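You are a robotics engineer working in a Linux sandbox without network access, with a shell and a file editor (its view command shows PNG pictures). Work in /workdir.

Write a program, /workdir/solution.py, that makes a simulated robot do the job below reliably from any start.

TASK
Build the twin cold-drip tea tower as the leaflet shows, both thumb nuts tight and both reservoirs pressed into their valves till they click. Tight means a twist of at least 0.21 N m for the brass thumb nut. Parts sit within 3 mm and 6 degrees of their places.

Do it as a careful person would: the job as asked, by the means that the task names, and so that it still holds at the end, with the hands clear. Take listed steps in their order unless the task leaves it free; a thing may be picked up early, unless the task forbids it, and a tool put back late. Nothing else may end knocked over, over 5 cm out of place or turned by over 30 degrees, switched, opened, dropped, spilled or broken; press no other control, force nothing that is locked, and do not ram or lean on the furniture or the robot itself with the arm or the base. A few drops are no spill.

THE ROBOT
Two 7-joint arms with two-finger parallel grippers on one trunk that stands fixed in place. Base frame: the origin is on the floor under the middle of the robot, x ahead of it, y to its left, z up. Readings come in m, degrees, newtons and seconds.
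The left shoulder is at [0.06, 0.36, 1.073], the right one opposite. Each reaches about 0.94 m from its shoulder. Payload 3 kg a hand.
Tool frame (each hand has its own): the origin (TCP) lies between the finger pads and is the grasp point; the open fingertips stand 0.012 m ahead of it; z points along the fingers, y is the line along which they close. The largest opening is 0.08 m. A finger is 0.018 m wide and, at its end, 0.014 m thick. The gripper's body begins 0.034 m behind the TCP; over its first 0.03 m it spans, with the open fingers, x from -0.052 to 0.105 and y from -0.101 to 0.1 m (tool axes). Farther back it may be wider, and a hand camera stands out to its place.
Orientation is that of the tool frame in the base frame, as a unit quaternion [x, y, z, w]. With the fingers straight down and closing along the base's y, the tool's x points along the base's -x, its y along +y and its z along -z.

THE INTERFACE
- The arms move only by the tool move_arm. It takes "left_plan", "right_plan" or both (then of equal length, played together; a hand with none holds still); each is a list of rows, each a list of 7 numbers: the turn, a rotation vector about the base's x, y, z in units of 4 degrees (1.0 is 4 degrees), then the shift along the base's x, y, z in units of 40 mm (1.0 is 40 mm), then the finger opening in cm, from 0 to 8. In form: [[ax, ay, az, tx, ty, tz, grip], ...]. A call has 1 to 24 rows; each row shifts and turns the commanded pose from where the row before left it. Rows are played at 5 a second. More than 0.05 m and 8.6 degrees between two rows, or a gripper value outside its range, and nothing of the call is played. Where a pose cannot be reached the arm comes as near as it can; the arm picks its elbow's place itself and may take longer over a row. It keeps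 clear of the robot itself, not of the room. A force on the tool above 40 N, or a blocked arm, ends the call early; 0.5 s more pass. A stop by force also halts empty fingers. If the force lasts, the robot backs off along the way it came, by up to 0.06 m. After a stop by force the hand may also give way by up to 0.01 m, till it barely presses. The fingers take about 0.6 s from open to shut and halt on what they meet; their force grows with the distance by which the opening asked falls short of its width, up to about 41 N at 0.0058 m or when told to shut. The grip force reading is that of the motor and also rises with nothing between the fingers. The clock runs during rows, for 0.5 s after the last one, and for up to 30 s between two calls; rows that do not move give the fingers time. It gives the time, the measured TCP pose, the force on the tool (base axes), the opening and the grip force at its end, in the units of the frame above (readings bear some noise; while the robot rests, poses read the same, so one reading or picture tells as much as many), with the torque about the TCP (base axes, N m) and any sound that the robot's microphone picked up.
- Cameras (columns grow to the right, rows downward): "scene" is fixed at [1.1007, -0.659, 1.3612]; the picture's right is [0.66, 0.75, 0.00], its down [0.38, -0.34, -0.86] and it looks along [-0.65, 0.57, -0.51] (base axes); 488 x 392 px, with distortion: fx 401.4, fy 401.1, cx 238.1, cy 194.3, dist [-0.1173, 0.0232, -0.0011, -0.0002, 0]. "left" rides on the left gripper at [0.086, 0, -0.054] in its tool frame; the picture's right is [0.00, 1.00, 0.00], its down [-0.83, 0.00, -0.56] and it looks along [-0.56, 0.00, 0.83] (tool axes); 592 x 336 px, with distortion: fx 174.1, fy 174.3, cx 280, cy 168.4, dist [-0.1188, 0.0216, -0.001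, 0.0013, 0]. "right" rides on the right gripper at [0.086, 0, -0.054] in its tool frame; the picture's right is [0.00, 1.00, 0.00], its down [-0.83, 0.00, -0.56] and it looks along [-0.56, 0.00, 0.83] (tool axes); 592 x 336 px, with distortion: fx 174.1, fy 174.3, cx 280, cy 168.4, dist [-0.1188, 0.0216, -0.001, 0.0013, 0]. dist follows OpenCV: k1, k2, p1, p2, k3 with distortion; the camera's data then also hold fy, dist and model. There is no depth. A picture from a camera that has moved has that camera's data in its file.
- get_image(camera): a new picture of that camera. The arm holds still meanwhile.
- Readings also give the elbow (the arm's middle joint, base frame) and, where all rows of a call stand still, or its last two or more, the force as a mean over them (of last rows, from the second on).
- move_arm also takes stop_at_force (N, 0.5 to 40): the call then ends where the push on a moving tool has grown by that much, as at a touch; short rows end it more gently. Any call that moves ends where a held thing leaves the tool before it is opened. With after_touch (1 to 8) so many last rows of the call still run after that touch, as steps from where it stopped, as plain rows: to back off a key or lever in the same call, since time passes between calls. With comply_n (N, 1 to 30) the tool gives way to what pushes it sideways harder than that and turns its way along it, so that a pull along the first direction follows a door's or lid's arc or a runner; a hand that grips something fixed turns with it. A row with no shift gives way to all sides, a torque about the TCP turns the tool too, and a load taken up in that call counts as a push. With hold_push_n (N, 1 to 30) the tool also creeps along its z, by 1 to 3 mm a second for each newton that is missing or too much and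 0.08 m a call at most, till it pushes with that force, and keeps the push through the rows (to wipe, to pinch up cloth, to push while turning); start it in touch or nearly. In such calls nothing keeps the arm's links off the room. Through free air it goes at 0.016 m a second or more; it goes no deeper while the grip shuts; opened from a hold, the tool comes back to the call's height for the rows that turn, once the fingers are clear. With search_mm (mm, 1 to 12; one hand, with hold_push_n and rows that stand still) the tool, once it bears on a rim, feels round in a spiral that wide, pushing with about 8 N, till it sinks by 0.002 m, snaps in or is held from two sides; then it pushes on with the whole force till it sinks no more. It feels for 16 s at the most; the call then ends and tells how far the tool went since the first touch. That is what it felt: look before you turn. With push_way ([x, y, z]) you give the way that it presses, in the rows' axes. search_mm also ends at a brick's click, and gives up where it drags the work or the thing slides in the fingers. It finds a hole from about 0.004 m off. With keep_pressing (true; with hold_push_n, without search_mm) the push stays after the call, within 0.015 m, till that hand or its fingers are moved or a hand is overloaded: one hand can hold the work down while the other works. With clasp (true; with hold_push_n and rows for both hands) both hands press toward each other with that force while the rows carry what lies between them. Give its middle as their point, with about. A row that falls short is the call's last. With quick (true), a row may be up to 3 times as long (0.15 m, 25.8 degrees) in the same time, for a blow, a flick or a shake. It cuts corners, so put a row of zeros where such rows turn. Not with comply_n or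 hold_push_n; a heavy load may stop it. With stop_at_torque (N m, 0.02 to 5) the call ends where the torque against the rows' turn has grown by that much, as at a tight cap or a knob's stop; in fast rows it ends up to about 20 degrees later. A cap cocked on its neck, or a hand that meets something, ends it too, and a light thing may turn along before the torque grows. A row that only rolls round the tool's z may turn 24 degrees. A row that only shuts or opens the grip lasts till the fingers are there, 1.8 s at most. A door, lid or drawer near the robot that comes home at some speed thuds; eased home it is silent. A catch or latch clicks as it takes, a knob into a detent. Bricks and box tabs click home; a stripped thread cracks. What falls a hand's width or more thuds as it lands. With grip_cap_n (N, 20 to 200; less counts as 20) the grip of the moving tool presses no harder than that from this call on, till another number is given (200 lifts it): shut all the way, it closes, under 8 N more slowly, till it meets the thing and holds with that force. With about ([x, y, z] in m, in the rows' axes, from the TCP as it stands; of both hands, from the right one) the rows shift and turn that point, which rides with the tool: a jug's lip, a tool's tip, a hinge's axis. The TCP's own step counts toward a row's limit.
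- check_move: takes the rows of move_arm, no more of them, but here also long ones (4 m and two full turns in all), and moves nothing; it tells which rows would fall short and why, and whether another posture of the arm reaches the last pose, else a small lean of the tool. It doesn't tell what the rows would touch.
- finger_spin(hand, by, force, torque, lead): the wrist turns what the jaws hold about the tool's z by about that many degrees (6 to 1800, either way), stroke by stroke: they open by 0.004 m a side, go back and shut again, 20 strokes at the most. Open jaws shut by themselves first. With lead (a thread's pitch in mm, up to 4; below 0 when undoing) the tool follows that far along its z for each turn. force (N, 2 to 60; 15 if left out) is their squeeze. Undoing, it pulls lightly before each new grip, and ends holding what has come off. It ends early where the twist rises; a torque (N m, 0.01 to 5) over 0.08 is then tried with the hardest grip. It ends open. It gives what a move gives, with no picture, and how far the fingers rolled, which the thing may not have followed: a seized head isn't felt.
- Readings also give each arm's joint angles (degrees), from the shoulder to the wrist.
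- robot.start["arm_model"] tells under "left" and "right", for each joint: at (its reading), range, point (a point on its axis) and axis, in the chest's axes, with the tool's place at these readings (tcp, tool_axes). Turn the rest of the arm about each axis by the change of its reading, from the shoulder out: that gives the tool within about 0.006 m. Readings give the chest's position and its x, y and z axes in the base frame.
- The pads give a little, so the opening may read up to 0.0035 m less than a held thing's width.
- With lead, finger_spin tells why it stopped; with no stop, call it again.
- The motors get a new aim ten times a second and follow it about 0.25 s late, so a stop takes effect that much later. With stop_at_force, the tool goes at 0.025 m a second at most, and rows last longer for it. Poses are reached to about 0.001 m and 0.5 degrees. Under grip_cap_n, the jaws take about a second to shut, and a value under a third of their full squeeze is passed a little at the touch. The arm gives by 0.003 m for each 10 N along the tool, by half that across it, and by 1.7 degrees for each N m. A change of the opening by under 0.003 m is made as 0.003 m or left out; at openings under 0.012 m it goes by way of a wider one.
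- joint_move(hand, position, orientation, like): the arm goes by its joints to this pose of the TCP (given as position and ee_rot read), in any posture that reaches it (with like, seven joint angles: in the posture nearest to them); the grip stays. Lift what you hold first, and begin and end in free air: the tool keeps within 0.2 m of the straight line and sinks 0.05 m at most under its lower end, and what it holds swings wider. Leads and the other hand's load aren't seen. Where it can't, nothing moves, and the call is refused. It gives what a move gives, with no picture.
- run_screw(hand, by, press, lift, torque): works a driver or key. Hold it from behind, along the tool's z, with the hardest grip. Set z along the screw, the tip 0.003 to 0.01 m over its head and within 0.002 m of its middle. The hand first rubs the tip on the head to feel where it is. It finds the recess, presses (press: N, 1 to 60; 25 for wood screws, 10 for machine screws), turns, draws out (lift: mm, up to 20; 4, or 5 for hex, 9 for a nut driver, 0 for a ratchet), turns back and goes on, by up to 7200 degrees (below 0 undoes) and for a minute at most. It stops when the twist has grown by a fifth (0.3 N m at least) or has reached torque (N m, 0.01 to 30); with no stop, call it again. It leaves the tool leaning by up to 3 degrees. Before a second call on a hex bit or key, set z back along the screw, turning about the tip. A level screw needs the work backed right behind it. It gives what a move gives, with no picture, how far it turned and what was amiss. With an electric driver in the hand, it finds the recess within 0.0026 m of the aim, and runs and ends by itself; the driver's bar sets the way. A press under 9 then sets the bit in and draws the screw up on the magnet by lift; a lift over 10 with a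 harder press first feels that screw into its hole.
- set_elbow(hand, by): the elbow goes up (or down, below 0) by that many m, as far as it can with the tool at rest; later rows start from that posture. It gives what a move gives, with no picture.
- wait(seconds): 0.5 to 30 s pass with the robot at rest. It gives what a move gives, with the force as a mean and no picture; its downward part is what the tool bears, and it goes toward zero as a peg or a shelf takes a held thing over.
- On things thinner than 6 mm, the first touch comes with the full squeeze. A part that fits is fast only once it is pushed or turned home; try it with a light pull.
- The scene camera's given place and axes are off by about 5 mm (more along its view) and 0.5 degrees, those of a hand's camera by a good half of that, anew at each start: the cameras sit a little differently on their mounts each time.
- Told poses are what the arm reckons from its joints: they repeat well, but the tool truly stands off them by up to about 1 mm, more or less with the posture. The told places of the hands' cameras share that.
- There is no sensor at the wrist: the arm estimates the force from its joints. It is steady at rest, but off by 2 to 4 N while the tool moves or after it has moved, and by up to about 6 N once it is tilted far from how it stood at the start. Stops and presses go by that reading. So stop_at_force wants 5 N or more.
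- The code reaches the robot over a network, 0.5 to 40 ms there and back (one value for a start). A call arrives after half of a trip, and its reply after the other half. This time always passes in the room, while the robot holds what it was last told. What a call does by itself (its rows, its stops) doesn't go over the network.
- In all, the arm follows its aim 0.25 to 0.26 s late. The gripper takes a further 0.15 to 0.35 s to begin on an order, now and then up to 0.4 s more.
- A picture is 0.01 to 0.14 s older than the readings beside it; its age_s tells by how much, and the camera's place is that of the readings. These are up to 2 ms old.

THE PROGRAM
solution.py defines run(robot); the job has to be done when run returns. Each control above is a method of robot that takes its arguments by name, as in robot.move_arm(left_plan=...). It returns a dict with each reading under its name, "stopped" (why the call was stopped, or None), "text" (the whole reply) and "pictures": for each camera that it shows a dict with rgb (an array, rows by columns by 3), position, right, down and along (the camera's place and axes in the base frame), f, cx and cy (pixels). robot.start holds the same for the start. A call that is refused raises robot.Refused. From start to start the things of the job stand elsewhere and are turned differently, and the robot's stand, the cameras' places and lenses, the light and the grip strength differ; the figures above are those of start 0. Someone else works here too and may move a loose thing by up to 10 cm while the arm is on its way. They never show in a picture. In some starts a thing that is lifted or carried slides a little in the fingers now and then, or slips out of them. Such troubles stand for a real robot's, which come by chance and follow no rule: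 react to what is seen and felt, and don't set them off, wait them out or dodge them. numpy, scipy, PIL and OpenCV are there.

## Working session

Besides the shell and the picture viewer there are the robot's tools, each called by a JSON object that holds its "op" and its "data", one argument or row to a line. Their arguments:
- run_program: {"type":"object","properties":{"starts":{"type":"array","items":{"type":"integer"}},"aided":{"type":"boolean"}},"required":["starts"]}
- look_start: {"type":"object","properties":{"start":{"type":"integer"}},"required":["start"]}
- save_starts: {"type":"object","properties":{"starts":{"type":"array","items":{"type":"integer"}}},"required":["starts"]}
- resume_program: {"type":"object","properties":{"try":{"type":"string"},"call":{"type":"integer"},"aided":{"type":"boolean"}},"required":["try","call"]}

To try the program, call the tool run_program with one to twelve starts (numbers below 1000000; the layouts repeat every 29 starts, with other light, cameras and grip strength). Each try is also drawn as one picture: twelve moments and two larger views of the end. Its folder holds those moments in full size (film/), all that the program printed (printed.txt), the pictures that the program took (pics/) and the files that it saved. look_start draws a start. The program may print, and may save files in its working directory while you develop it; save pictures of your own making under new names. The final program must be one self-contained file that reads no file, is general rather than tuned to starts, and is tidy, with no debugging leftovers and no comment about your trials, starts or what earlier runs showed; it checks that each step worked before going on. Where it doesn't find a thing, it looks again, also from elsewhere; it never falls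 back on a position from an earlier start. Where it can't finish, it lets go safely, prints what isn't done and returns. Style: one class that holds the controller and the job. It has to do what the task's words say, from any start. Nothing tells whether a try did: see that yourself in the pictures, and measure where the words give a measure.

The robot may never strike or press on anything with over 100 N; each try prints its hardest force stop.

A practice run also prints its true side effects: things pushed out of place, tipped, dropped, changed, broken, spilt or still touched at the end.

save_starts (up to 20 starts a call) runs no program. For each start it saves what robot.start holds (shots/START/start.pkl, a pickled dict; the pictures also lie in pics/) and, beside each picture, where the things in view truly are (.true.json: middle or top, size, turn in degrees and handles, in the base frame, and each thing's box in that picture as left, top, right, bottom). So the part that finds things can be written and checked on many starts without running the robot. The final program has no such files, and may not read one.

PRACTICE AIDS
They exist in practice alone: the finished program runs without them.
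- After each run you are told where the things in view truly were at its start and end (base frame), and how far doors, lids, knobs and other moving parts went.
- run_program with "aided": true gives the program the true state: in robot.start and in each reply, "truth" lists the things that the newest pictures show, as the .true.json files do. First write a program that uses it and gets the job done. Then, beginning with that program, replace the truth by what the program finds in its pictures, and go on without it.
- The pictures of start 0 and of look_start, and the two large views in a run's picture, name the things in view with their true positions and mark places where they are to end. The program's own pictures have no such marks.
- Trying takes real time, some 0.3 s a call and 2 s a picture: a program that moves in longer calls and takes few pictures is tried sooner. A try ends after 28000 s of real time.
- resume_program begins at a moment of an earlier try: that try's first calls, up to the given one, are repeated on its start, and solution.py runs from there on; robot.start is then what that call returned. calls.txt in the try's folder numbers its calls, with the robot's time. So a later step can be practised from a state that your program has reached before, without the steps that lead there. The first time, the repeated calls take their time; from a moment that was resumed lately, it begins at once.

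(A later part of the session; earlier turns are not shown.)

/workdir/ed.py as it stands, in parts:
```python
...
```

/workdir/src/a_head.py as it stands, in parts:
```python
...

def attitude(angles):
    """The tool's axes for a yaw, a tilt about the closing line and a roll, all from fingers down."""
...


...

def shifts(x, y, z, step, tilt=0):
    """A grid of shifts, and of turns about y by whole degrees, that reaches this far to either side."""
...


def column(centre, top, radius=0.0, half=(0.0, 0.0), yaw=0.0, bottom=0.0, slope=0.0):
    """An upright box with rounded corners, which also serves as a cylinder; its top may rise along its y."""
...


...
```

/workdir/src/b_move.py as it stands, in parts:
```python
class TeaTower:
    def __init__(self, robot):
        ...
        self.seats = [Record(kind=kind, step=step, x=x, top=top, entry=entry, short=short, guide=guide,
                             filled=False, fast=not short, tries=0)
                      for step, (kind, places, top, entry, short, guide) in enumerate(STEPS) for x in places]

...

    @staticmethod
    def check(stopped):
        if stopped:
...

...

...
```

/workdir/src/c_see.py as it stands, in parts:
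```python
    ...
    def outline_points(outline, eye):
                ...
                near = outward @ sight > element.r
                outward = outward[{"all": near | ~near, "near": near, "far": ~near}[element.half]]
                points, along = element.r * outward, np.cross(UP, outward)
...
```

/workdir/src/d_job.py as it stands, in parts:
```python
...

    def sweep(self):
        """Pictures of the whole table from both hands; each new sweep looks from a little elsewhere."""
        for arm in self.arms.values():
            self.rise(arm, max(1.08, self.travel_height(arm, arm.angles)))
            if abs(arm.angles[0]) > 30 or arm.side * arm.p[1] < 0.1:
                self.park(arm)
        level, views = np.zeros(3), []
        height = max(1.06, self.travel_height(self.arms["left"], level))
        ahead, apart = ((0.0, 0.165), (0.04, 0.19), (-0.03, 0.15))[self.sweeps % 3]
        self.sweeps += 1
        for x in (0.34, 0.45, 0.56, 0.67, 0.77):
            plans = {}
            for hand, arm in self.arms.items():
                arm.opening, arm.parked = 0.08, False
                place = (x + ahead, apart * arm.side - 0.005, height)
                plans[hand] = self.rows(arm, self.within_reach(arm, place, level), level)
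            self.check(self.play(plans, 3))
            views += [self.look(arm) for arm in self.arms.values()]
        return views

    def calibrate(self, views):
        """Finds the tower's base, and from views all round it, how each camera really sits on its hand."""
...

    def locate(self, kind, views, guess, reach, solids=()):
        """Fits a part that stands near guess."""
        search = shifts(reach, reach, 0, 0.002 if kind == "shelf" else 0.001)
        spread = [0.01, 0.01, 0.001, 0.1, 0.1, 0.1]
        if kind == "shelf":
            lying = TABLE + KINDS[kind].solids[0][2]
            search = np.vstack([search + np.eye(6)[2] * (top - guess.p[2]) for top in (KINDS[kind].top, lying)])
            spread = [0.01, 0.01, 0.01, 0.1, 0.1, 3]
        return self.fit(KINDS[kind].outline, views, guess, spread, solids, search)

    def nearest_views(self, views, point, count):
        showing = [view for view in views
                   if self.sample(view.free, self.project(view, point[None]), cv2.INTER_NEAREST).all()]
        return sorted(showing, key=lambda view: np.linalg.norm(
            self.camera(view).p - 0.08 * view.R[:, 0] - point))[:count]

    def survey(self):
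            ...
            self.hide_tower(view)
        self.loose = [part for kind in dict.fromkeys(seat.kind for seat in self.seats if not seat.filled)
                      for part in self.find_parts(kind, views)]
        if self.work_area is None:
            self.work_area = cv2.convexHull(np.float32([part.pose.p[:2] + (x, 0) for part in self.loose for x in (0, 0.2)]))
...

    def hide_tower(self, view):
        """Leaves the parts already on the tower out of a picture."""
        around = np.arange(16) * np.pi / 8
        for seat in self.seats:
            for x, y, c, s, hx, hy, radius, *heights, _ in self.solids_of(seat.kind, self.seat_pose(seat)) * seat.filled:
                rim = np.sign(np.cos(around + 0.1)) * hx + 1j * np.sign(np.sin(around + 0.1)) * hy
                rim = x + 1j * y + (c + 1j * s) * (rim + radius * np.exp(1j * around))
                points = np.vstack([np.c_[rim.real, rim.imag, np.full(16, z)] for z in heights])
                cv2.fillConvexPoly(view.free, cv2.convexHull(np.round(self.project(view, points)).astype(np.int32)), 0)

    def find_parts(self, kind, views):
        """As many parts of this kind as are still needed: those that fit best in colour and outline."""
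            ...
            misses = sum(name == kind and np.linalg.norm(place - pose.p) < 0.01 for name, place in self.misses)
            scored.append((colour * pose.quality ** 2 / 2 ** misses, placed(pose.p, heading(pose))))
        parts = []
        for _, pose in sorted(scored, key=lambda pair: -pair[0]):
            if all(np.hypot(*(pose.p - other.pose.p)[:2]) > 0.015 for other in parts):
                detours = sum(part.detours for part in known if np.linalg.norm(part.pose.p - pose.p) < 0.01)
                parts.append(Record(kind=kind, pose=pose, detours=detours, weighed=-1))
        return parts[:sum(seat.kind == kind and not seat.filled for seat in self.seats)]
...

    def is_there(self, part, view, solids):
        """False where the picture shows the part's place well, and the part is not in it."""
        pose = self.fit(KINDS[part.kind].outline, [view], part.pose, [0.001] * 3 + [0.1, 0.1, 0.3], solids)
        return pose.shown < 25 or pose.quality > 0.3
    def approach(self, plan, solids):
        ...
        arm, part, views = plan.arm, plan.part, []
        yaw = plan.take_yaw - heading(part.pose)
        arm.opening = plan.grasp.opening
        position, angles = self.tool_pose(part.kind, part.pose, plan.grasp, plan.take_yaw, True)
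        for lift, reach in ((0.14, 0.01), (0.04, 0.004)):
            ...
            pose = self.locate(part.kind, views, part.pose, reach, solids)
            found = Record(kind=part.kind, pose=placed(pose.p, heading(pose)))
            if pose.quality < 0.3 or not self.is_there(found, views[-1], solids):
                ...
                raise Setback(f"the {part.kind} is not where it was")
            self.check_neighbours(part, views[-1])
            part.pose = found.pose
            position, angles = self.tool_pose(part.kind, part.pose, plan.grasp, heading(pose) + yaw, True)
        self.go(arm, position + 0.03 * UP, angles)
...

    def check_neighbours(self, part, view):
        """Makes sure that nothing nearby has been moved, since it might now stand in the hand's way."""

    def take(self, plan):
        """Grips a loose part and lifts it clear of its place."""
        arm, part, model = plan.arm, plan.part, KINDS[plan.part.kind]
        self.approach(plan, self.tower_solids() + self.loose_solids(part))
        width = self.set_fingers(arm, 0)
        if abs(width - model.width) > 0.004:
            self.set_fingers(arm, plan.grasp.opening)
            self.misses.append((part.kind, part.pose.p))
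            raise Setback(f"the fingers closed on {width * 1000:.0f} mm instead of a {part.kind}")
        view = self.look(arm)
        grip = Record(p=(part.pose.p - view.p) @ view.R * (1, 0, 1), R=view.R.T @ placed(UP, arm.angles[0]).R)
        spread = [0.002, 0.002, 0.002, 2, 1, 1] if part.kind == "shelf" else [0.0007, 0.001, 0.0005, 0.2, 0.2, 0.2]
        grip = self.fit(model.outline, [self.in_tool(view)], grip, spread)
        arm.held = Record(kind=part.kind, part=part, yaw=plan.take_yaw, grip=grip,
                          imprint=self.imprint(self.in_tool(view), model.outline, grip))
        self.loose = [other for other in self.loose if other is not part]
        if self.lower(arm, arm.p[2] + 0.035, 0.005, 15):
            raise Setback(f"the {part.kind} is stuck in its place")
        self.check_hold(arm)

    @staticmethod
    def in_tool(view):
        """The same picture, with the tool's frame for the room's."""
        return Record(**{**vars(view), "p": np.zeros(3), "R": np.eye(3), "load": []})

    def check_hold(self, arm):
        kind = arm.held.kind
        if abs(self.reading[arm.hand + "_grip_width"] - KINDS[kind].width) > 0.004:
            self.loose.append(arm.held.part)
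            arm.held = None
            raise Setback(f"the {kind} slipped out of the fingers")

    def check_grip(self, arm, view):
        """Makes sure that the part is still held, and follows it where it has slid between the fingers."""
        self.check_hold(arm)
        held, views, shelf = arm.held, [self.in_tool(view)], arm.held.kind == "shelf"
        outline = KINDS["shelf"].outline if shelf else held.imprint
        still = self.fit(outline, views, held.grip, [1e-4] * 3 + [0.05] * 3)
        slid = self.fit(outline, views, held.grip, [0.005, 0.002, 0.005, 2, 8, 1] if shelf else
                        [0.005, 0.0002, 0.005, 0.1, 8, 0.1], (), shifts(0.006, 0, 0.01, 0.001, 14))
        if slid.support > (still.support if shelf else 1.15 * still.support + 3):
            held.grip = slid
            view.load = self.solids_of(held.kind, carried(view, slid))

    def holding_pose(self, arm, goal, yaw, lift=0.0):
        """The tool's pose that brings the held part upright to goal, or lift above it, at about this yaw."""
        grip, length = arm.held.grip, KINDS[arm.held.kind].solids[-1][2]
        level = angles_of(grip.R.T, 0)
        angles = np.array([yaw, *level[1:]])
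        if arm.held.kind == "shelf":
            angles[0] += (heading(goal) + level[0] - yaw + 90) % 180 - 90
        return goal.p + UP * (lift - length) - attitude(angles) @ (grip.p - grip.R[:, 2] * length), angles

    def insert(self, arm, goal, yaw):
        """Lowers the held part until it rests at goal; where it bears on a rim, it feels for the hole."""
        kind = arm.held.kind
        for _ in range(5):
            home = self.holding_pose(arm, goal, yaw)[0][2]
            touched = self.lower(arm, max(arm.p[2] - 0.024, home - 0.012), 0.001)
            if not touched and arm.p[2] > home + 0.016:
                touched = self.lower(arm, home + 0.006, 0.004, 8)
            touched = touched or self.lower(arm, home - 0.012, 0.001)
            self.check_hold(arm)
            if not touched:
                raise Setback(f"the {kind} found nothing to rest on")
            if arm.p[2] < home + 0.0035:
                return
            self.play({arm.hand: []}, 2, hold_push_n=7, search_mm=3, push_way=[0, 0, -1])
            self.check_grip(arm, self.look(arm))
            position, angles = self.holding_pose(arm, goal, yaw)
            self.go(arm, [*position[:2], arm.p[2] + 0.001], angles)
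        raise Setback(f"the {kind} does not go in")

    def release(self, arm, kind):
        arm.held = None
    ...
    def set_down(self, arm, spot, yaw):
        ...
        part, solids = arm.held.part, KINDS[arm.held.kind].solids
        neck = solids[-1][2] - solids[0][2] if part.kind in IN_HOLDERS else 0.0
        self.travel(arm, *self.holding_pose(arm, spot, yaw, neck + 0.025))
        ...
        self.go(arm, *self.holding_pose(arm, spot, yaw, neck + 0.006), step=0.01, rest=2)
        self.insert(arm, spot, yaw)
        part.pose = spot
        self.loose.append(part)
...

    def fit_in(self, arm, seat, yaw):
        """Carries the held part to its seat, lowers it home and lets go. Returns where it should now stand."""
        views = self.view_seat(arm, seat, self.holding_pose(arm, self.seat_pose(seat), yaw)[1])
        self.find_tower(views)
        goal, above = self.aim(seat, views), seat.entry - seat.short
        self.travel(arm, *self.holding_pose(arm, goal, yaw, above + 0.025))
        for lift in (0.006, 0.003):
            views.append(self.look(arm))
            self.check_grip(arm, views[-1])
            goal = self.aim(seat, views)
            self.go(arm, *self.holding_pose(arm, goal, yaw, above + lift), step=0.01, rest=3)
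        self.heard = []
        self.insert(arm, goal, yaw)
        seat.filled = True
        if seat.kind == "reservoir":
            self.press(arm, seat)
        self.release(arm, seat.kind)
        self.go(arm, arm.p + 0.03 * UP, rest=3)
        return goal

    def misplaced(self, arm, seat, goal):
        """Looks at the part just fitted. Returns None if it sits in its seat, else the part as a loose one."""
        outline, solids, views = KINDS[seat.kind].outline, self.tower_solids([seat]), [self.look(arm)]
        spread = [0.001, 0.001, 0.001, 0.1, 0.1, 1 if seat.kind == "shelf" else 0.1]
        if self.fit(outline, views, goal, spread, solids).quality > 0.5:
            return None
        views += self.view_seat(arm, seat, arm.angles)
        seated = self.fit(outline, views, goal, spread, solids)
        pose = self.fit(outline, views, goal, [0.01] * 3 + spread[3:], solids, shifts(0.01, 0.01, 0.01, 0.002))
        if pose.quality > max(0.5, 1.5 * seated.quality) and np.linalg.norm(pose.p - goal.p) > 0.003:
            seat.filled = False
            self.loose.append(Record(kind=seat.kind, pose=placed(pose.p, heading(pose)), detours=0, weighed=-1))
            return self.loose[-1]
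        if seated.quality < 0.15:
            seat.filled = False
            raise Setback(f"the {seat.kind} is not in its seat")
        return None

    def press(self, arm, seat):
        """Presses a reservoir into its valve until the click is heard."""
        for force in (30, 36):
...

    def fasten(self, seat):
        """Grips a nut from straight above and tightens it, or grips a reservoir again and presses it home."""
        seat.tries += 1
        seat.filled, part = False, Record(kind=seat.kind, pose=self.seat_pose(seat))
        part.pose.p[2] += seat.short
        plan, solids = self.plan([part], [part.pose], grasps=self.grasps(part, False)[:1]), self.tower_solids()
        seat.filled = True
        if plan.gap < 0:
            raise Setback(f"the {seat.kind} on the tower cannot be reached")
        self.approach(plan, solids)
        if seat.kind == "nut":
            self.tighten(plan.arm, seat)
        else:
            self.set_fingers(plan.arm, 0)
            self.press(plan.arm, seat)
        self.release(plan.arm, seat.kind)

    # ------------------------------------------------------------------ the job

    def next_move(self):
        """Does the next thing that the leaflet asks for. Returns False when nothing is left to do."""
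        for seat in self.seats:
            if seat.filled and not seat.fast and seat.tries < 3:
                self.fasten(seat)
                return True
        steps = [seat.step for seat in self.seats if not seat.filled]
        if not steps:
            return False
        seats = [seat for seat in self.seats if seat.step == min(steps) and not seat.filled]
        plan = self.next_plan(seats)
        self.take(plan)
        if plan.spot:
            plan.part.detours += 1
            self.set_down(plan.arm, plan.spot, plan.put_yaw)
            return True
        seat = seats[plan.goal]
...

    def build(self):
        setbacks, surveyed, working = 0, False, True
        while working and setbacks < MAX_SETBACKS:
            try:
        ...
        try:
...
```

```bash
cd /workdir; cp -r src src_v4; cat > /tmp/e1.py <<'EOF'
from ed import *
# ---- head
between(A,'def shifts(','def column(','''def shifts(x, y, z, step, turns=((0, 0, 0),), lever=(0, 0, 0)):
    """A grid of shifts that reaches this far to either side, each with every one of the turns (rotation vectors).

    The turns are about a pivot, from which lever leads to the part's origin.
    """
    ranges = [np.arange(-round(r / step), round(r / step) + 1) * step for r in (x, y, z)]
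    grid = np.stack(np.meshgrid(*ranges, [0], [0], [0]), -1).reshape(-1, 6)
    return np.vstack([grid + np.r_[turn(vector) @ lever - lever, vector] for vector in np.radians(turns)])


''')
sub(A,'''def attitude(angles):''','''def outline_of(kind, pose):
    """A part's outline as seen from above, which for a fallen one is from its side."""
    if not fallen(pose):
        return KINDS[kind].outline
    return [element for r, top, bottom in KINDS[kind].solids
            for element in (flanks(-bottom, -top, r), ring(-top, r, half="top"), ring(-bottom, r, half="bottom"))]


def attitude(angles):''')
sub(C,'''                outward = outward[{"all": near | ~near, "near": near, "far": ~near}[element.half]]''',
'''                outward = outward[{"all": near | True, "near": near, "far": ~near,
                                   "top": near | (sight[2] > 0), "bottom": near | (sight[2] < 0)}[element.half]]''')
sub(B,'''filled=False, fast=not short, tries=0)''','''filled=False, fast=not short, askew=None, doubted=False, tries=0)''')
# ---- job
between(D,'    def sweep(self):','    def calibrate(','''    def sweep(self):
        """Pictures of the whole table from both hands; each new sweep looks from a little elsewhere."""
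        for arm in self.arms.values():
            if self.sweeps:
                self.park(arm)
        ahead, apart = ((0.0, 0.165), (0.04, 0.19), (-0.02, 0.15))[self.sweeps % 3]
        self.sweeps += 1
        views = []
        for x, tilt in ((0.37, 24), (0.44, 0), (0.55, 0), (0.66, 0), (0.77, 0)):
            plans, angles = {}, np.array([0.0, tilt, 0.0])
            for hand, arm in self.arms.items():
                arm.opening, arm.parked = 0.08, False
                place = (x + ahead, apart * arm.side - 0.005, max(1.06, self.travel_height(arm, angles)))
                plans[hand] = self.rows(arm, self.within_reach(arm, place, angles), angles)
            self.check(self.play(plans, 3))
            views += [self.look(arm) for arm in self.arms.values()]
        return views

''')
between(D,'    def locate(','    def nearest_views(','''    def locate(self, kind, views, guess, reach, solids=()):
        """Fits a part that stands or lies near guess."""
        search, spread = shifts(reach, reach, 0, 0.001), [0.01, 0.01, 0.001, 0.1, 0.1, 0.1]
        if kind == "shelf":
            search = np.vstack([shifts(reach, reach, 0, 0.002) + np.eye(6)[2] * (top - guess.p[2])
                                for top in (KINDS[kind].top, TABLE + KINDS[kind].solids[0][2])])
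            spread = [0.01, 0.01, 0.01, 0.3, 0.3, 3]
        elif fallen(guess):
            lever = guess.R[:, 2] * KINDS[kind].solids[-1][2] / 2
            search = shifts(reach, reach, 0, 0.002, np.outer([-5, 0, 5], UP), lever)
            spread = [0.01, 0.01, 0.002, 2, 2, 8]
        return self.fit(outline_of(kind, guess), views, guess, spread, solids, search)

''')
sub(D,'''        pose = self.fit(KINDS[part.kind].outline, [view], part.pose, [0.001] * 3 + [0.1, 0.1, 0.3], solids)''',
'''        pose = self.fit(outline_of(part.kind, part.pose), [view], part.pose, [0.001] * 3 + [0.1, 0.1, 0.3], solids)''')
sub(D,'''            found = Record(kind=part.kind, pose=placed(pose.p, heading(pose)))''','''            found = Record(kind=part.kind, pose=settled(pose))''')
sub(D,'''            self.check_neighbours(part, views[-1])
''','')
sub(D,'''plan.grasp, heading(pose) + yaw, True)''','''plan.grasp, yaw + heading(part.pose), True)''')
sub(D,'''        yaw = plan.take_yaw - heading(part.pose)
        arm.opening''','''        yaw, first = plan.take_yaw, heading(part.pose)
        arm.opening''')
sub(D,'''            position, angles = self.tool_pose(part.kind, part.pose, plan.grasp, yaw + heading(part.pose), True)''',
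'''            turned = (heading(part.pose) - first + 180) % 360 - 180
            position, angles = self.tool_pose(part.kind, part.pose, plan.grasp, yaw + turned, True)''')
sub(D,'''        position, angles = self.tool_pose(part.kind, part.pose, plan.grasp, plan.take_yaw, True)''','''        position, angles = self.tool_pose(part.kind, part.pose, plan.grasp, yaw, True)''')
between(D,'    def check_neighbours(','    @staticmethod\n    def in_tool','''    def take(self, plan):
        """Grips a loose part and lifts it clear of its place."""
        self.grip(plan, self.tower_solids() + self.loose_solids(plan.part))
        self.lift(plan.arm, 0.035)

    def grip(self, plan, solids):
        """Closes the fingers on the part and measures how it sits between them."""
        arm, part = plan.arm, plan.part
        self.approach(plan, solids)
        width = self.set_fingers(arm, 0)
        if abs(width - KINDS[part.kind].width) > 0.004:
            self.set_fingers(arm, plan.grasp.opening)
            self.misses.append((part.kind, part.pose.p))
            raise Setback(f"the fingers closed on {width * 1000:.0f} mm instead of a {part.kind}")
        view, outline = self.look(arm), outline_of(part.kind, part.pose)
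        axes = placed(UP, arm.angles[0], lean_toward(part.pose, arm.angles[0])).R
        grip = Record(p=(part.pose.p - view.p) @ view.R * (1, 0, 1), R=view.R.T @ axes)
        unsteady = part.kind == "shelf" or fallen(part.pose)
        spread = [0.002, 0.002, 0.002, 2, 1, 1] if unsteady else [0.0007, 0.001, 0.0005, 0.2, 0.2, 0.2]
        grip = self.fit(outline, [self.in_tool(view)], grip, spread)
        arm.held = Record(kind=part.kind, part=part, yaw=plan.take_yaw, grip=grip,
                          imprint=self.imprint(self.in_tool(view), outline, grip))
        self.loose = [other for other in self.loose if other is not part]

    def lift(self, arm, height):
        if self.lower(arm, arm.p[2] + height, 0.005, 15):
            raise Setback(f"the {arm.held.kind} is stuck in its place")
        self.check_hold(arm)

''')
between(D,'    def check_grip(','    def release(','''    def check_grip(self, arm, view):
        """Makes sure that the part is still held, and follows it where it has slid between the fingers."""
        self.check_hold(arm)
        held, views = arm.held, [self.in_tool(view)]
        if held.kind == "shelf":
            held.grip = self.follow_shelf(held.grip, views)
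        else:
            still = self.fit(held.imprint, views, held.grip, [1e-4] * 3 + [0.05] * 3)
            slid = self.fit(held.imprint, views, held.grip, [0.005, 0.0002, 0.005, 0.1, 8, 0.1], (),
                            shifts(0.006, 0, 0.01, 0.001, np.outer(range(-14, 15), (0, 1, 0))))
            if slid.support > 1.15 * still.support + 3:
                held.grip = slid
        view.load = self.solids_of(held.kind, carried(view, held.grip))

    def follow_shelf(self, grip, views):
        """How a shelf now sits in the fingers: it may have swung about them, or settled square to their pads."""
        outline, spread = KINDS["shelf"].outline, [0.005, 0.002, 0.005, 2, 8, 1]
        squaring = turn(np.cross(grip.R[:, 1], (0, 1, 0)))
        guesses = (grip, Record(p=squaring @ grip.p * (1, 0, 1), R=squaring @ grip.R))
        swings = np.outer(range(-30, 31), (0, 1, 0))
        fits = [self.fit(outline, views, guess, spread, (), shifts(0.006, 0, 0.01, 0.002, swings, guess.p))
                for guess in guesses]
        fits = [self.fit(outline, views, pose, spread) for pose in (grip, *fits)]
        return max([self.fit(outline, views, grip, [1e-4] * 3 + [0.05] * 3)] + fits, key=lambda pose: pose.support)

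    @staticmethod
    def holding_pose(arm, goal, yaw, lift=0.0):
        """The tool's pose that brings the held part to goal, or lift above it, at about this yaw."""
        grip = arm.held.grip
        level = angles_of(placed(UP, 0, lean_toward(goal, yaw)).R @ grip.R.T, 0)
        angles = np.array([yaw, *level[1:]])
        if arm.held.kind == "shelf" or fallen(goal):
            angles[0] += (heading(goal) + level[0] - yaw + 90) % 180 - 90
        return goal.p + UP * lift - attitude(angles) @ grip.p, angles

    def thread(self, arm, goal, yaw, ledge):
        """Works a shelf past a ledge on both rods by small circles and swings as it sinks."""
        thickness = KINDS["shelf"].solids[0][2]
        above = ledge + thickness + 0.0015 - goal.p[2]
        for radius in (0.0013, 0.0018, 0.001, 0.0024, 0.0015):
            self.feel(arm, self.rows(arm, *self.holding_pose(arm, goal, yaw, above), step=0.002), 12)
            rows = []
            for k in range(1, 25):
                along, aside = radius * (k < 24) * np.array([np.cos(k * np.pi / 4), np.sin(k * np.pi / 4)])
                swing = aside * (8 < k <= 16)
                pose = placed(goal.p + goal.R @ (along, aside - swing, 0), heading(goal) + np.degrees(swing / ROD_X))
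                rows += self.rows(arm, *self.holding_pose(arm, pose, yaw, above - 0.0075 * k / 24))
            self.feel(arm, rows, 11)
            view = self.look(arm)
            self.check_grip(arm, view)
            shelf = carried(view, arm.held.grip)
            if shelf.p[2] - thickness + ROD_X * abs(shelf.R[2, 0]) < ledge - 0.0025:
                self.feel(arm, self.rows(arm, *self.holding_pose(arm, goal, yaw, shelf.p[2] - goal.p[2])), 12)
                return
        raise Setback("the shelf does not pass onto the rods")

    def insert(self, arm, goal, yaw, entry):
        """Lowers the held part until it rests at goal; where it bears on a rim, it feels for the hole.

        entry is the rim's height above goal. Returns goal as the feeling has corrected it.
        """
        kind, margin = arm.held.kind, 0.0035
        for _ in range(5):
            home = self.holding_pose(arm, goal, yaw)[0][2]
            touched = self.lower(arm, max(arm.p[2] - 0.024, home - 0.012), 0.001)
            if not touched and arm.p[2] > home + 0.016:
                touched = self.lower(arm, home + 0.006, 0.004, 8)
            touched = touched or self.lower(arm, home - 0.012, 0.001)
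            self.check_hold(arm)
            if not touched:
                raise Setback(f"the {kind} found nothing to rest on")
            if arm.p[2] < home + margin:
                return goal
            before, margin = carried(self.look(arm), arm.held.grip), np.clip(0.4 * entry, margin, 0.01)
            self.play({arm.hand: []}, 2, hold_push_n=7, search_mm=3, push_way=[0, 0, -1])
            view = self.look(arm)
            self.check_grip(arm, view)
            after = carried(view, arm.held.grip)
            if after.p[2] < before.p[2] - 0.0025 and not fallen(goal):
                foot = after.p - after.R[:, 2] * KINDS[kind].solids[-1][2]
                goal = placed([*foot[:2], goal.p[2]], heading(goal))
            position, angles = self.holding_pose(arm, goal, yaw)
            self.go(arm, [*position[:2], arm.p[2] + 0.001], angles)
        raise Setback(f"the {kind} does not go in")

''')
between(D,'    def lower(','    def is_there(','''    def feel(self, arm, rows, force):
        """Plays the rows under a force guard; tells whether a touch ended them early."""
        stopped = self.play({arm.hand: rows}, stop_at_force=force)
        if stopped and "force on the tool" not in stopped:
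            self.check(stopped)
        return bool(stopped)

    def lower(self, arm, height, step, force=6):
        """Goes straight down (or up) to this height; tells whether a touch ended the move early."""
        return self.feel(arm, self.rows(arm, [*arm.p[:2], height], step=step), force)

''')
sub(D,'''        neck = solids[-1][2] - solids[0][2] if part.kind in IN_HOLDERS else 0.0''','''        neck = solids[-1][2] - solids[0][2] if part.kind in IN_HOLDERS and not fallen(spot) else 0.0''')
sub(D,'''        self.insert(arm, spot, yaw)
        part.pose = spot''','''        part.pose = self.insert(arm, spot, yaw, neck)''')
between(D,'    def fit_in(','    def press(','''    def fit_in(self, arm, seat, yaw):
        """Carries the held part to its seat, lowers it home, lets go and looks how it sits."""
        views = self.view_seat(arm, seat, self.holding_pose(arm, self.seat_pose(seat), yaw)[1])
        self.find_tower(views)
        goal, above = self.aim(seat, views), seat.entry - seat.short
        self.travel(arm, *self.holding_pose(arm, goal, yaw, above + 0.025))
        for lift in (0.006, 0.003):
            views.append(self.look(arm))
            self.check_grip(arm, views[-1])
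            goal = self.aim(seat, views)
            self.go(arm, *self.holding_pose(arm, goal, yaw, above + lift), step=0.01, rest=3)
        if seat.kind == "shelf":
            for ledge in (ROD_TOP, ROD_STEP):
                self.thread(arm, goal, yaw, ledge)
        self.heard = []
        goal = self.insert(arm, goal, yaw, above)
        seat.filled, seat.askew, seat.doubted = True, None, False
        if seat.kind == "reservoir":
            self.press(arm, seat)
        self.release(arm, seat.kind)
        self.go(arm, arm.p + 0.03 * UP, rest=3)
        self.inspect(arm, seat, goal)

    def inspect(self, arm, seat, goal):
        """Looks at the part just fitted, and notes it where it stands beside its seat or is not to be seen."""
        outline, views = KINDS[seat.kind].outline, [self.look(arm)]
        spread = [0.001, 0.001, 0.001, 0.1, 0.1, 1 if seat.kind == "shelf" else 0.1]
        seated = self.fit(outline, views, goal, spread, self.tower_solids([seat]))
        if seated.quality > 0.5 and abs(seated.p[2] - goal.p[2]) < 0.003:
            return
        views += self.view_seat(arm, seat, arm.angles)
        self.find_tower(views)
        goal, solids = self.seat_pose(seat), self.tower_solids([seat])
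        goal.p[2] += seat.short
        seated = self.fit(outline, views, goal, spread, solids)
        pose = self.fit(outline, views, goal, [0.01] * 3 + spread[3:], solids, shifts(0.01, 0.01, 0.01, 0.002))
        best = max(seated, pose, key=lambda fit: fit.quality)
        if best.quality > 0.5 and np.linalg.norm(best.p - goal.p) > 0.004:
            seat.askew = placed(best.p, heading(best))
        elif best.quality < 0.2:
            seat.doubted = True
            raise Setback(f"the {seat.kind} is not to be seen in its seat")

    def plan_regrip(self, seat, pose, grasps=None):
        """A plan to grip the part that was put into this seat and has this pose, and what else is on the tower."""
        seat.filled, part = False, Record(kind=seat.kind, pose=pose, detours=0, weighed=-1)
        plan = self.plan([part], [self.seat_pose(seat)], grasps=grasps and self.grasps(part, False)[:grasps])
        solids, seat.filled = self.tower_solids(), True
        if plan.gap < 0:
            raise Setback(f"the {seat.kind} on the tower cannot be reached")
        return plan, solids

    def refit(self, seat):
        """Lifts a part that stands beside its seat and fits it again."""
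        plan, solids = self.plan_regrip(seat, seat.askew)
        self.grip(plan, solids)
        seat.filled, seat.doubted = False, True
        self.lift(plan.arm, seat.entry + 0.01)
        self.fit_in(plan.arm, seat, plan.put_yaw)

''')
between(D,'    def fasten(','    def free_hands(','''    def fasten(self, seat):
        """Grips a nut from straight above and tightens it, or grips a reservoir again and presses it home."""
        pose = self.seat_pose(seat)
        pose.p[2] += seat.short
        plan, solids = self.plan_regrip(seat, pose, 1)
        self.approach(plan, solids)
        if seat.kind == "nut":
            self.tighten(plan.arm, seat)
        else:
            self.set_fingers(plan.arm, 0)
            self.press(plan.arm, seat)
        self.release(plan.arm, seat.kind)

    # ------------------------------------------------------------------ the job

    def next_move(self):
        """Does the next thing that the leaflet asks for. Returns False when nothing is left to do."""
        for seat in self.seats:
            if seat.filled and (seat.askew or not seat.fast) and seat.tries < 3:
                seat.tries += 1
                (self.refit if seat.askew else self.fasten)(seat)
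                return True
        seats = self.open_seats()
        if not seats:
            return False
        plan = self.next_plan(seats)
        self.take(plan)
        if plan.spot:
            plan.part.detours += 1
            self.set_down(plan.arm, plan.spot, plan.put_yaw)
        else:
            self.fit_in(plan.arm, seats[plan.goal], plan.put_yaw)
        return True

''')
sub(D,'''        setbacks, surveyed, working = 0, False, True
        while working and setbacks < MAX_SETBACKS:''','''        setbacks, surveyed, working = [], False, True
        while working and len(setbacks) < MAX_SETBACKS and setbacks[-4:] != setbacks[-1:] * 4 or not setbacks and working:''')
between(D,'    def build(self):',None,'''    def build(self):
        setbacks, surveyed, working = [], False, True
        while working:
            try:
                if not surveyed:
                    self.free_hands()
                    self.survey()
                    surveyed = True
                working = self.next_move()
            except (Setback, self.robot.Refused) as setback:
                print(f"Setback: {setback}.")
                setbacks.append((str(setback), sum(seat.filled for seat in self.seats)))
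                surveyed, working = False, len(setbacks) < MAX_SETBACKS and setbacks.count(setbacks[-1]) < 4
                for arm in self.arms.values():
                    self.resync(arm)
        try:
            self.free_hands()
            for arm in self.arms.values():
                self.park(arm)
        except (Setback, self.robot.Refused) as setback:
            print(f"The arms are not parked: {setback}.")
        undone = [f"a {seat.kind} is not {'home' if seat.filled else 'fitted'}"
                  for seat in self.seats if seat.askew or not (seat.filled and seat.fast)]
        print(f"Not done: {'; '.join(undone)}." if undone else "The tower is built.")
''')
sub(D,'''        self.loose = [part for kind in dict.fromkeys(seat.kind for seat in self.seats if not seat.filled)
                      for part in self.find_parts(kind, views)]
''','''        for seat in self.seats:
            seat.filled &= not seat.doubted
        self.loose = [part for kind in dict.fromkeys(seat.kind for seat in self.seats if not seat.filled)
                      for part in self.find_parts(kind, views)]
        for seat in self.seats:
            if seat.doubted:
                self.settle_doubt(seat)
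''')
sub(D,'''    def hide_tower(''','''    def settle_doubt(self, seat):
        """A part that was not seen in its seat counts as fitted unless it clearly shows on the table."""
        weakest = min((part for part in self.loose if part.kind == seat.kind), key=lambda part: part.quality)
        seat.doubted, seat.filled = False, weakest.quality < 0.55
        if seat.filled:
            self.loose = [part for part in self.loose if part is not weakest]
        else:
            seat.askew = None

    def hide_tower(''')
sub(D,'''            scored.append((colour * pose.quality ** 2 / 2 ** misses, placed(pose.p, heading(pose))))
        parts = []
        for _, pose in sorted(scored, key=lambda pair: -pair[0]):''','''            scored.append((colour * pose.quality ** 2 / 2 ** misses, pose))
        parts = []
        for _, pose in sorted(scored, key=lambda pair: -pair[0]):''')
sub(D,'''parts.append(Record(kind=kind, pose=pose, detours=detours, weighed=-1))''','''parts.append(Record(kind=kind, pose=settled(pose), quality=pose.quality, detours=detours, weighed=-1))''')
# ---- dev
sub(Z,'''    def insert(s,arm,goal,yaw):
        print('   home %.1f'%(1e3*s.holding_pose(arm,goal,yaw)[0][2]));return super().insert(arm,goal,yaw)''','''    def insert(s,arm,goal,yaw,e):
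        print('   home %.1f'%(1e3*s.holding_pose(arm,goal,yaw)[0][2]));g=super().insert(arm,goal,yaw,e)
        if g is not goal: print('   !goal moved',(g.p-goal.p)*1e3)
        return g
    def feel(s,arm,rows,force):
        r=super().feel(arm,rows,force)
        if sys._getframe(1).f_code.co_name=='thread': print('   thread #%d rows %d z %.1f %s'%(s.robot.n,len(rows),s.told_position(arm)[2]*1e3,'TOUCH' if r else ''),'F',s.reading[arm.hand+'_wrist_force'],'M',s.reading[arm.hand+'_moment'])
        return r
    def inspect(s,arm,seat,goal):
        super().inspect(arm,seat,goal)
        if seat.askew: print('   !ASKEW',seat.askew.p*1e3)
    def untwist(s,arm):
        j=s.reading[arm.hand+'_joint angles'];n=s.robot.n;super().untwist(arm)
        if s.robot.n>n: print('   untwist #%d'%s.robot.n,arm.hand,j,'->',s.reading[arm.hand+'_joint angles'],s.reading[arm.hand+'_elbow'])''')
sub(Z,'''if not l.startswith(('t:','left','right','chest','truth'))]''','''if not l.startswith(('t:','left','right','chest','truth','stops so far')) and not(l.startswith('hardest press') and l==getattr(s,'hard',None))]
                s.hard=([l for l in extra if l.startswith('hardest press')]+[s.hard])[0]''')
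sub(Z,'''s.pic=None;s.truth=None''','''s.pic=None;s.truth=None;s.hard=None''')
sub(Z,'''' '.join('%s(%.0f,%.0f)'%(p.kind[:4],*p.pose.p[:2]*1000) for p in s.loose))''','''' '.join('%s%s(%.0f,%.0f|%.2f)'%(p.kind[:4],'~'*fallen(p.pose),*p.pose.p[:2]*1000,p.quality) for p in s.loose))''')
sub(Z,"if not by.startswith(('<list','find_parts.')) and views:","if not by.startswith(('<list','find_parts.','follow_shelf')) and views:")
EOF
python /tmp/e1.py && sed -i "s/'~'\*fallen(p.pose)/'~'*int(fallen(p.pose))/" src/z_dev.py && python build.py && python -c "import solution" && cat off.py && grep -n "hardest\|stops so far" runs/021_start36/printed.txt | head -8; cat t_slide.py
```

```text
import sys,time,types,pickle,glob
import numpy as np, cv2
np.set_printoptions(precision=2,suppress=True,linewidth=200)
src=open('/workdir/src/a_head.py').read()+''.join(open(f).read() for f in sorted(glob.glob('/workdir/src/[b-y]_*.py')))
exec(compile(src,'see','exec'))
def new():
    return TeaTower(Record(start=pickle.load(open('/workdir/shots/0/start.pkl','rb'))))
def mnt(s,h): m=s.arms[h].mount; return np.r_[(m.p-CAMERA_PLACE)*1000,Rotation.from_matrix(m.R@CAMERA_AXES.T).as_rotvec(degrees=True)]
def square(r,step):
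    return shifts(r,r,0,step)
def overlay(s,view,outline,pose,solids=(),scale=4,pad=14,size=None):
    t=s.visible_outline(view,outline,pose,solids); px=s.project(view,t.local@pose.R.T+pose.p)
    im=view.image[...,::-1].astype(np.uint8).copy(); im[view.free==0]//=2
    if len(px)==0: return im[:50,:50]
    lo=np.maximum(px.min(0)-pad,0).astype(int);hi=(px.max(0)+pad).astype(int)
    if size: scale=size/(hi-lo).max()
    im=cv2.resize(im[lo[1]:hi[1],lo[0]:hi[0]],None,fx=scale,fy=scale,interpolation=cv2.INTER_CUBIC)
    for u in (px-lo+.5)*scale-.5: cv2.circle(im,tuple(np.round(u).astype(int)),0 if scale<3 else 1,(0,255,0),-1)
    return im
120:   #221 move_arm: the left forearm leant on something, up to 114 N | hardest press of base, trunk or arm so far: 54 N | stops so far: 1 | stopped in row 7 (left hand): the arm was blocked (forearm on something outside); the commanded pose is now the measured one
122:   #222 move_arm: the left forearm leant on something, up to 50 N | hardest press of base, trunk or arm so far: 54 N | stops so far: 2 | stopped in row 1 (left hand): the arm was blocked (forearm on something outside); the commanded pose is now the measured one
124:   #223 move_arm: hardest press of base, trunk or arm so far: 54 N | stops so far: 2
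125:   #224 move_arm: the left forearm leant on something, up to 93 N | hardest press of base, trunk or arm so far: 54 N | stops so far: 3 | stopped in row 2 (left hand): the arm was blocked (forearm on something outside); the commanded pose is now the measured one
127:   #225 move_arm: the left forearm leant on something, up to 80 N | hardest press of base, trunk or arm so far: 54 N | stops so far: 4 | stopped in row 2 (left hand): the arm was blocked (forearm on something outside); the commanded pose is now the measured one
from an import *
import sys
def ang(R): return Rotation.from_matrix(R).as_rotvec(degrees=True)
rng=np.random.default_rng(0)
for run in sys.argv[1:]:
  L=load(run);s=L['s'];seen=set();held=None
  for f in fits(L,'check_grip'):
    i=f['views'][-1][0]
    if i in seen: continue
    seen.add(i);v=views_of(L,f)[0]
    lk=[l for l in L['log'] if l['what']=='look' and l['id']==i][0]
    if lk['by']=='take':
        kind=[k for k in KINDS if len(KINDS[k].outline)==len(f['outline']) and all(np.allclose(a.at,b.at) and a.form==b.form for a,b in zip(KINDS[k].outline,f['outline']))][0]
        g=s.fit(KINDS[kind].outline,[v],f['guess'],f['spread']);imp=s.imprint(v,KINDS[kind].outline,g);print(kind,i,'dots',len(imp[0].points),'of',g.shown);held=1;continue
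    if not held or kind=='shelf': continue
    t0=time.time()
    a=s.fit(imp,[v],g,[1e-4]*3+[.05]*3);B=[.005,.0002,.005,.1,8,.1];S=shifts(.006,0,.01,.001,14)
    b=s.fit(imp,[v],g,B,(),S)
    out='  %d still %d slid %d %s %.1f%s'%(i,a.support,b.support,((b.p-g.p)*1e3).round(1),ang(b.R@g.R.T)[1],' ALARM'*(b.support>1.15*a.support+3))
    for amp in (1,1):
        d=amp*rng.uniform(-1,1,3)*[.003,.007,10];h=Record(p=g.p+[d[0],0,d[1]],R=turn([0,np.radians(d[2]),0])@g.R)
        a=s.fit(imp,[v],h,[1e-4]*3+[.05]*3);b=s.fit(imp,[v],h,B,(),S);r=b if b.support>1.15*a.support+3 else h
        out+=' | %s %d/%d err %s %.1f'%((d*[1e3,1e3,1]).round(1),a.support,b.support,((r.p-g.p)*1e3)[[0,2]].round(1),ang(r.R@g.R.T)[1])
    print(out,'%.1fs'%(time.time()-t0))
```

```bash
cd /workdir; export OMP_NUM_THREADS=1; cat > t_shelf.py <<'EOF'
from an import *
def ang(R): return Rotation.from_matrix(R).as_rotvec(degrees=True)
for run in sys.argv[1:]:
  L=load(run);s=L['s'];g=None
  for l in L['log']:
    if l['what']!='look': continue
    if not(l['held'] and l['held'].kind=='shelf'): g=None;continue
    hand=L['views'][l['id']][0];s.arms[hand].mount=l['mount'];v=view(L,l['id'])
    if g is None: g=l['held'].grip;print(run,'take',(g.p*1e3).round(1))
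    t0=time.time();g=s.follow_shelf(g,[s.in_tool(v)]);w=carried(v,g);m=w.p-w.R[:,2]*.0075
    T=[t for t in L['views'][l['id']][3] or [] if t['name']=='tower shelf']
    t=min(T,key=lambda t:np.linalg.norm(m-t['centre'])) if T else None
    print('  ',l['id'],l['by'],(g.p*1e3).round(1),'q%.2f n%d'%(g.quality,g.support),'tilt %.1f'%np.degrees(np.arccos(min(1,w.R[2,2]))),'yaw %.2f'%heading(w),*(('err',((t['centre']-m)@v.R*1e3).round(1),'tilt',t['tilt'],'turn',t.get('turn')) if t else ()),'%.1fs'%(time.time()-t0))
EOF
(python t_shelf.py 021_start30 021_start32 > /tmp/o1 &  python t_shelf.py 021_start36 021_start39 >/tmp/o2; wait); cat /tmp/o1 /tmp/o2
```

```text
021_start30 take [35.2  0.5 -0.4]
   106 view_seat [35.5  0.4  3.2] q0.91 n215 tilt 3.4 yaw -0.09 err [0.4 0.2 0.9] tilt 3 turn None 0.5s
   109 view_seat [35.6  0.4  3.3] q0.91 n214 tilt 3.4 yaw 0.46 err [ 0.2  0.3 -0.1] tilt 3 turn None 0.3s
   113 view_seat [35.5  0.4  3.3] q0.90 n211 tilt 3.8 yaw 0.50 err [ 0.2  0.6 -0.1] tilt 4 turn None 0.3s
   117 view_seat [35.5  0.4  3.3] q0.89 n210 tilt 3.7 yaw 0.10 err [0.5 0.4 0.1] tilt 4 turn None 0.3s
   121 fit_in [35.5  0.4  3.3] q0.89 n209 tilt 0.5 yaw 0.06 err [0.4 0.3 0.3] tilt 0 turn None 0.3s
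   123 fit_in [35.5  0.4  3.2] q0.92 n216 tilt 0.2 yaw 0.07 err [-0.4  0.4 -0.1] tilt 1 turn None 0.3s
021_start30 take [-89.    0.8  35.3]
   356 view_seat [-89.    0.8  35.3] q0.95 n257 tilt 0.3 yaw -179.69 err [ 0.1 -1.2  0.6] tilt 0 turn None 0.4s
   358 view_seat [-89.6   1.   36.3] q0.91 n246 tilt 0.3 yaw -179.88 err [ 0.3 -1.4 -0. ] tilt 0 turn None 0.4s
   360 view_seat [-88.9   0.9  35.9] q0.94 n252 tilt 0.3 yaw 179.97 err [-0.3 -1.3  0.9] tilt 0 turn None 0.3s
   362 view_seat [-88.9   0.9  36. ] q0.95 n256 tilt 0.3 yaw 180.00 err [ 0.1 -1.5  0.9] tilt 0 turn None 0.4s
   365 fit_in [-89.2   0.9  36.4] q0.94 n254 tilt 0.5 yaw -179.69 err [ 0.2 -1.2  0.3] tilt 0 turn None 0.4s
   367 fit_in [-89.2   0.9  36.4] q0.94 n253 tilt 0.3 yaw 179.79 err [ 0.2 -1.5  0. ] tilt 0 turn None 0.3s
021_start32 take [25.6  0.3  0.4]
   103 view_seat [25.9  0.2  5.1] q0.93 n188 tilt 4.7 yaw -5.18 err [ 0.  -2.1  1.1] tilt 5 turn None 0.3s
   107 view_seat [26.1  0.2  5.1] q0.90 n182 tilt 4.7 yaw -5.25 err [-0.2 -1.4  1.5] tilt 5 turn None 0.3s
   111 view_seat [25.9  0.2  5.2] q0.85 n170 tilt 4.7 yaw -5.17 err [-0.2 -1.2  0.9] tilt 5 turn None 0.3s
   115 view_seat [25.8  0.2  5.2] q0.87 n174 tilt 5.1 yaw -5.05 err [ 0.1 -1.3  1.3] tilt 5 turn None 0.3s
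   119 fit_in [25.8  0.2  5.1] q0.91 n182 tilt 0.2 yaw -5.18 err [ 0.4 -1.5  1. ] tilt 0 turn None 0.3s
   121 fit_in [25.7  0.2  5.2] q0.91 n182 tilt 0.1 yaw -5.67 err [ 0.2 -1.3  1.2] tilt 0 turn None 0.3s
   127 insert [25.7  0.2  2.7] q0.88 n185 tilt 4.5 yaw -5.42 err [-0.3 -2.   0.6] tilt 5 turn None 0.3s
   131 insert [25.3  0.2  0.4] q0.89 n195 tilt 4.6 yaw -5.53 err [-0.2 -1.8  0.7] tilt 5 turn None 0.3s
   135 insert [24.4  0.2 -1.7] q0.89 n204 tilt 3.8 yaw -4.94 err [ 0.9 -1.4  0.9] tilt 4 turn None 0.3s
021_start32 take [-91.4   1.6  36. ]
   414 view_seat [-84.3   0.1  50.2] q0.84 n219 tilt 10.8 yaw -5.67 err [-1.3 -2.1  1.3] tilt 11 turn None 0.3s
   419 view_seat [-76.5   0.1  61. ] q0.87 n225 tilt 16.9 yaw -5.56 err [-5.2 -2.6 -2.7] tilt 14 turn None 0.3s
   423 view_seat [-76.5  -0.   61.1] q0.92 n238 tilt 17.4 yaw -5.28 err [-5.9 -2.  -3.2] tilt 14 turn None 0.3s
   427 view_seat [-76.6  -0.2  60.8] q0.76 n197 tilt 17.1 yaw -5.27 err [-4.6 -1.8 -3.1] tilt 14 turn None 0.3s
   431 fit_in [-81.2  -0.3  53.7] q0.72 n189 tilt 2.3 yaw -8.14 err [-0.3 -1.7  4.5] tilt 3 turn None 0.3s
   433 fit_in [-79.9   0.2  55.3] q0.83 n216 tilt 4.8 yaw -8.69 err [-1.3 -2.   2.1] tilt 5 turn None 0.3s
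   437 insert [-78.1   0.1  58. ] q0.92 n239 tilt 6.5 yaw -6.85 err [ 1.6 -2.4  6.6] tilt 4 turn None 0.3s
   441 insert [-85.1  -0.2  50.6] q0.84 n221 tilt 6.5 yaw -9.91 err [ 0.5 -2.3  1.1] tilt 7 turn None 0.3s
   445 insert [-85.1  -0.2  50.6] q0.84 n221 tilt 7.1 yaw -8.36 err [ 0.9 -1.5  1. ] tilt 7 turn None 0.3s
   449 insert [-89.9   0.2  41.1] q0.88 n234 tilt 7.2 yaw -11.42 err [ 1.4 -2.4  0.7] tilt 7 turn None 0.3s
   453 insert [-91.9  -1.   34.1] q0.81 n150 tilt 3.8 yaw -5.44 err [ 1.9 -1.5  0.4] tilt 4 turn None 0.3s
   459 set_down [-89.8   0.5  39.8] q0.93 n247 tilt 1.0 yaw -0.22 err [ 1.1 -2.2  0.3] tilt 1 turn None 0.2s
   463 insert [-89.2   0.3  38.3] q0.94 n248 tilt 6.2 yaw -5.76 err [ 0.4 -2.1  1. ] tilt 6 turn None 0.3s
   467 insert [-88.1   0.4  40.5] q0.94 n248 tilt 7.1 yaw 1.42 err [ 0.7 -1.9  1.3] tilt 7 turn None 0.4s
   471 insert [-89.5   0.3  37. ] q0.92 n221 tilt 5.9 yaw -1.13 err [ 0.4 -2.2  0.6] tilt 6 turn None 0.3s
   475 insert [-89.4   0.1  38.8] q0.94 n250 tilt 4.9 yaw -0.99 err [ 0.7 -2.2  1.2] tilt 5 turn None 0.3s
   479 insert [-89.4   0.1  38.7] q0.93 n245 tilt 4.4 yaw 0.39 err [ 0.9 -1.6  1. ] tilt 4 turn None 0.3s
021_start32 take [-93.    0.6 -13.7]
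   519 view_seat [-99.6   1.3  17.4] q0.94 n120 tilt 16.8 yaw -7.00 err [ 0.6 -1.5  1.2] tilt 17 turn None 0.1s
   521 view_seat [-99.5   1.   19.3] q0.97 n132 tilt 18.1 yaw -7.37 err [ 0.1 -1.6  1.2] tilt 18 turn None 0.2s
   523 view_seat [-99.6   0.9  19.7] q0.96 n131 tilt 18.6 yaw -7.41 err [ 0.5 -2.   0.8] tilt 19 turn None 0.2s
   525 view_seat [-100.     0.7   16.6] q0.94 n118 tilt 16.7 yaw -7.50 err [ 0.7 -1.3  0.5] tilt 17 turn None 0.2s
   528 fit_in [-72.8   0.6  54.2] q0.73 n195 tilt 48.7 yaw -7.54 err [-33.  -15.9 -43.4] tilt 15 turn None 0.2s
   530 fit_in [-70.6   0.7  57.2] q0.59 n158 tilt 50.4 yaw -7.37 err [-35.9 -17.4 -55.3] tilt 11 turn None 0.4s
   536 insert [-54.6   0.1  74.3] q0.22 n68 tilt 69.7 yaw -13.34 err [-87.3  -3.5  20.9] tilt 0 turn None 0.3s
   540 insert [-27.4   0.2  94.8] q0.24 n69 tilt 85.9 yaw -7.07 err [-100.8   -1.8  -20.7] tilt 0 turn None 0.4s
   548 set_down [-30.4   0.3  92.4] q0.82 n271 tilt 75.2 yaw -0.34 err [-73.7  -2.4 -98.9] tilt 13 turn None 0.4s
   552 insert [-29.5   0.3  93.1] q0.84 n278 tilt 59.2 yaw -1.13 err [-73.8  -2.9 -99.6] tilt 4 turn None 0.4s
021_start32 take [95.9  2.3 18.5]
   621 view_seat [82.8  0.8 55.7] q0.99 n175 tilt 26.5 yaw 172.58 err [-0.4  0.7  2.1] tilt 26 turn None 0.2s
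   625 view_seat [82.9  0.8 55.8] q1.00 n176 tilt 26.5 yaw 173.10 err [-0.   0.9  1. ] tilt 26 turn None 0.2s
   629 view_seat [82.8  0.7 56. ] q0.98 n174 tilt 26.3 yaw 172.89 err [-0.4  1.8  1.3] tilt 26 turn None 0.2s
   633 view_seat [82.7  0.7 56. ] q0.98 n173 tilt 26.7 yaw 172.84 err [0.3 1.4 2.1] tilt 27 turn None 0.2s
   637 fit_in [90.9  0.4 40.6] q0.99 n151 tilt 14.5 yaw 173.59 err [0.1 1.6 1.4] tilt 14 turn None 0.2s
   639 fit_in [90.9  0.4 40.6] q1.00 n152 tilt 3.2 yaw 173.51 err [-0.2  1.6  0.7] tilt 3 turn None 0.2s
021_start39 take [25.   0.3 -0.5]
   179 view_seat [25.1  0.2 -0.5] q0.89 n209 tilt 0.6 yaw 0.79 err [ 1.8 -0.5  0.5] tilt 1 turn None 0.5s
   181 view_seat [25.1  0.2 -0.5] q0.89 n210 tilt 0.1 yaw 0.73 err [ 1.8 -1.2  0.5] tilt 0 turn None 0.3s
   183 view_seat [25.   0.2 -0.5] q0.89 n210 tilt 0.1 yaw 0.77 err [ 1.8 -1.   0.7] tilt 0 turn None 0.3s
   185 view_seat [24.9  0.3 -0.4] q0.91 n214 tilt 0.5 yaw 0.29 err [ 1.6 -0.8  0.1] tilt 1 turn None 0.3s
   188 fit_in [24.9  0.3 -0.5] q0.91 n215 tilt 0.4 yaw 0.97 err [ 2.  -0.3  0.9] tilt 0 turn None 0.4s
   190 fit_in [24.9  0.3 -0.5] q0.90 n213 tilt 0.2 yaw 1.03 err [ 1.3 -1.2  0.5] tilt 0 turn None 0.3s
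   196 insert [27.1  0.3 -3.5] q0.86 n202 tilt 3.9 yaw 0.21 err [ 2.1 -1.   1. ] tilt 4 turn None 0.4s
   200 insert [26.5 -0.1 -4.8] q0.89 n211 tilt 2.1 yaw 0.38 err [ 1.3 -0.6  0.9] tilt 2 turn None 0.3s
   204 insert [26.8 -0.3 -5.3] q0.58 n138 tilt 0.2 yaw -0.10 err [ 1.4 -1.   1.2] tilt 0 turn None 0.3s
```

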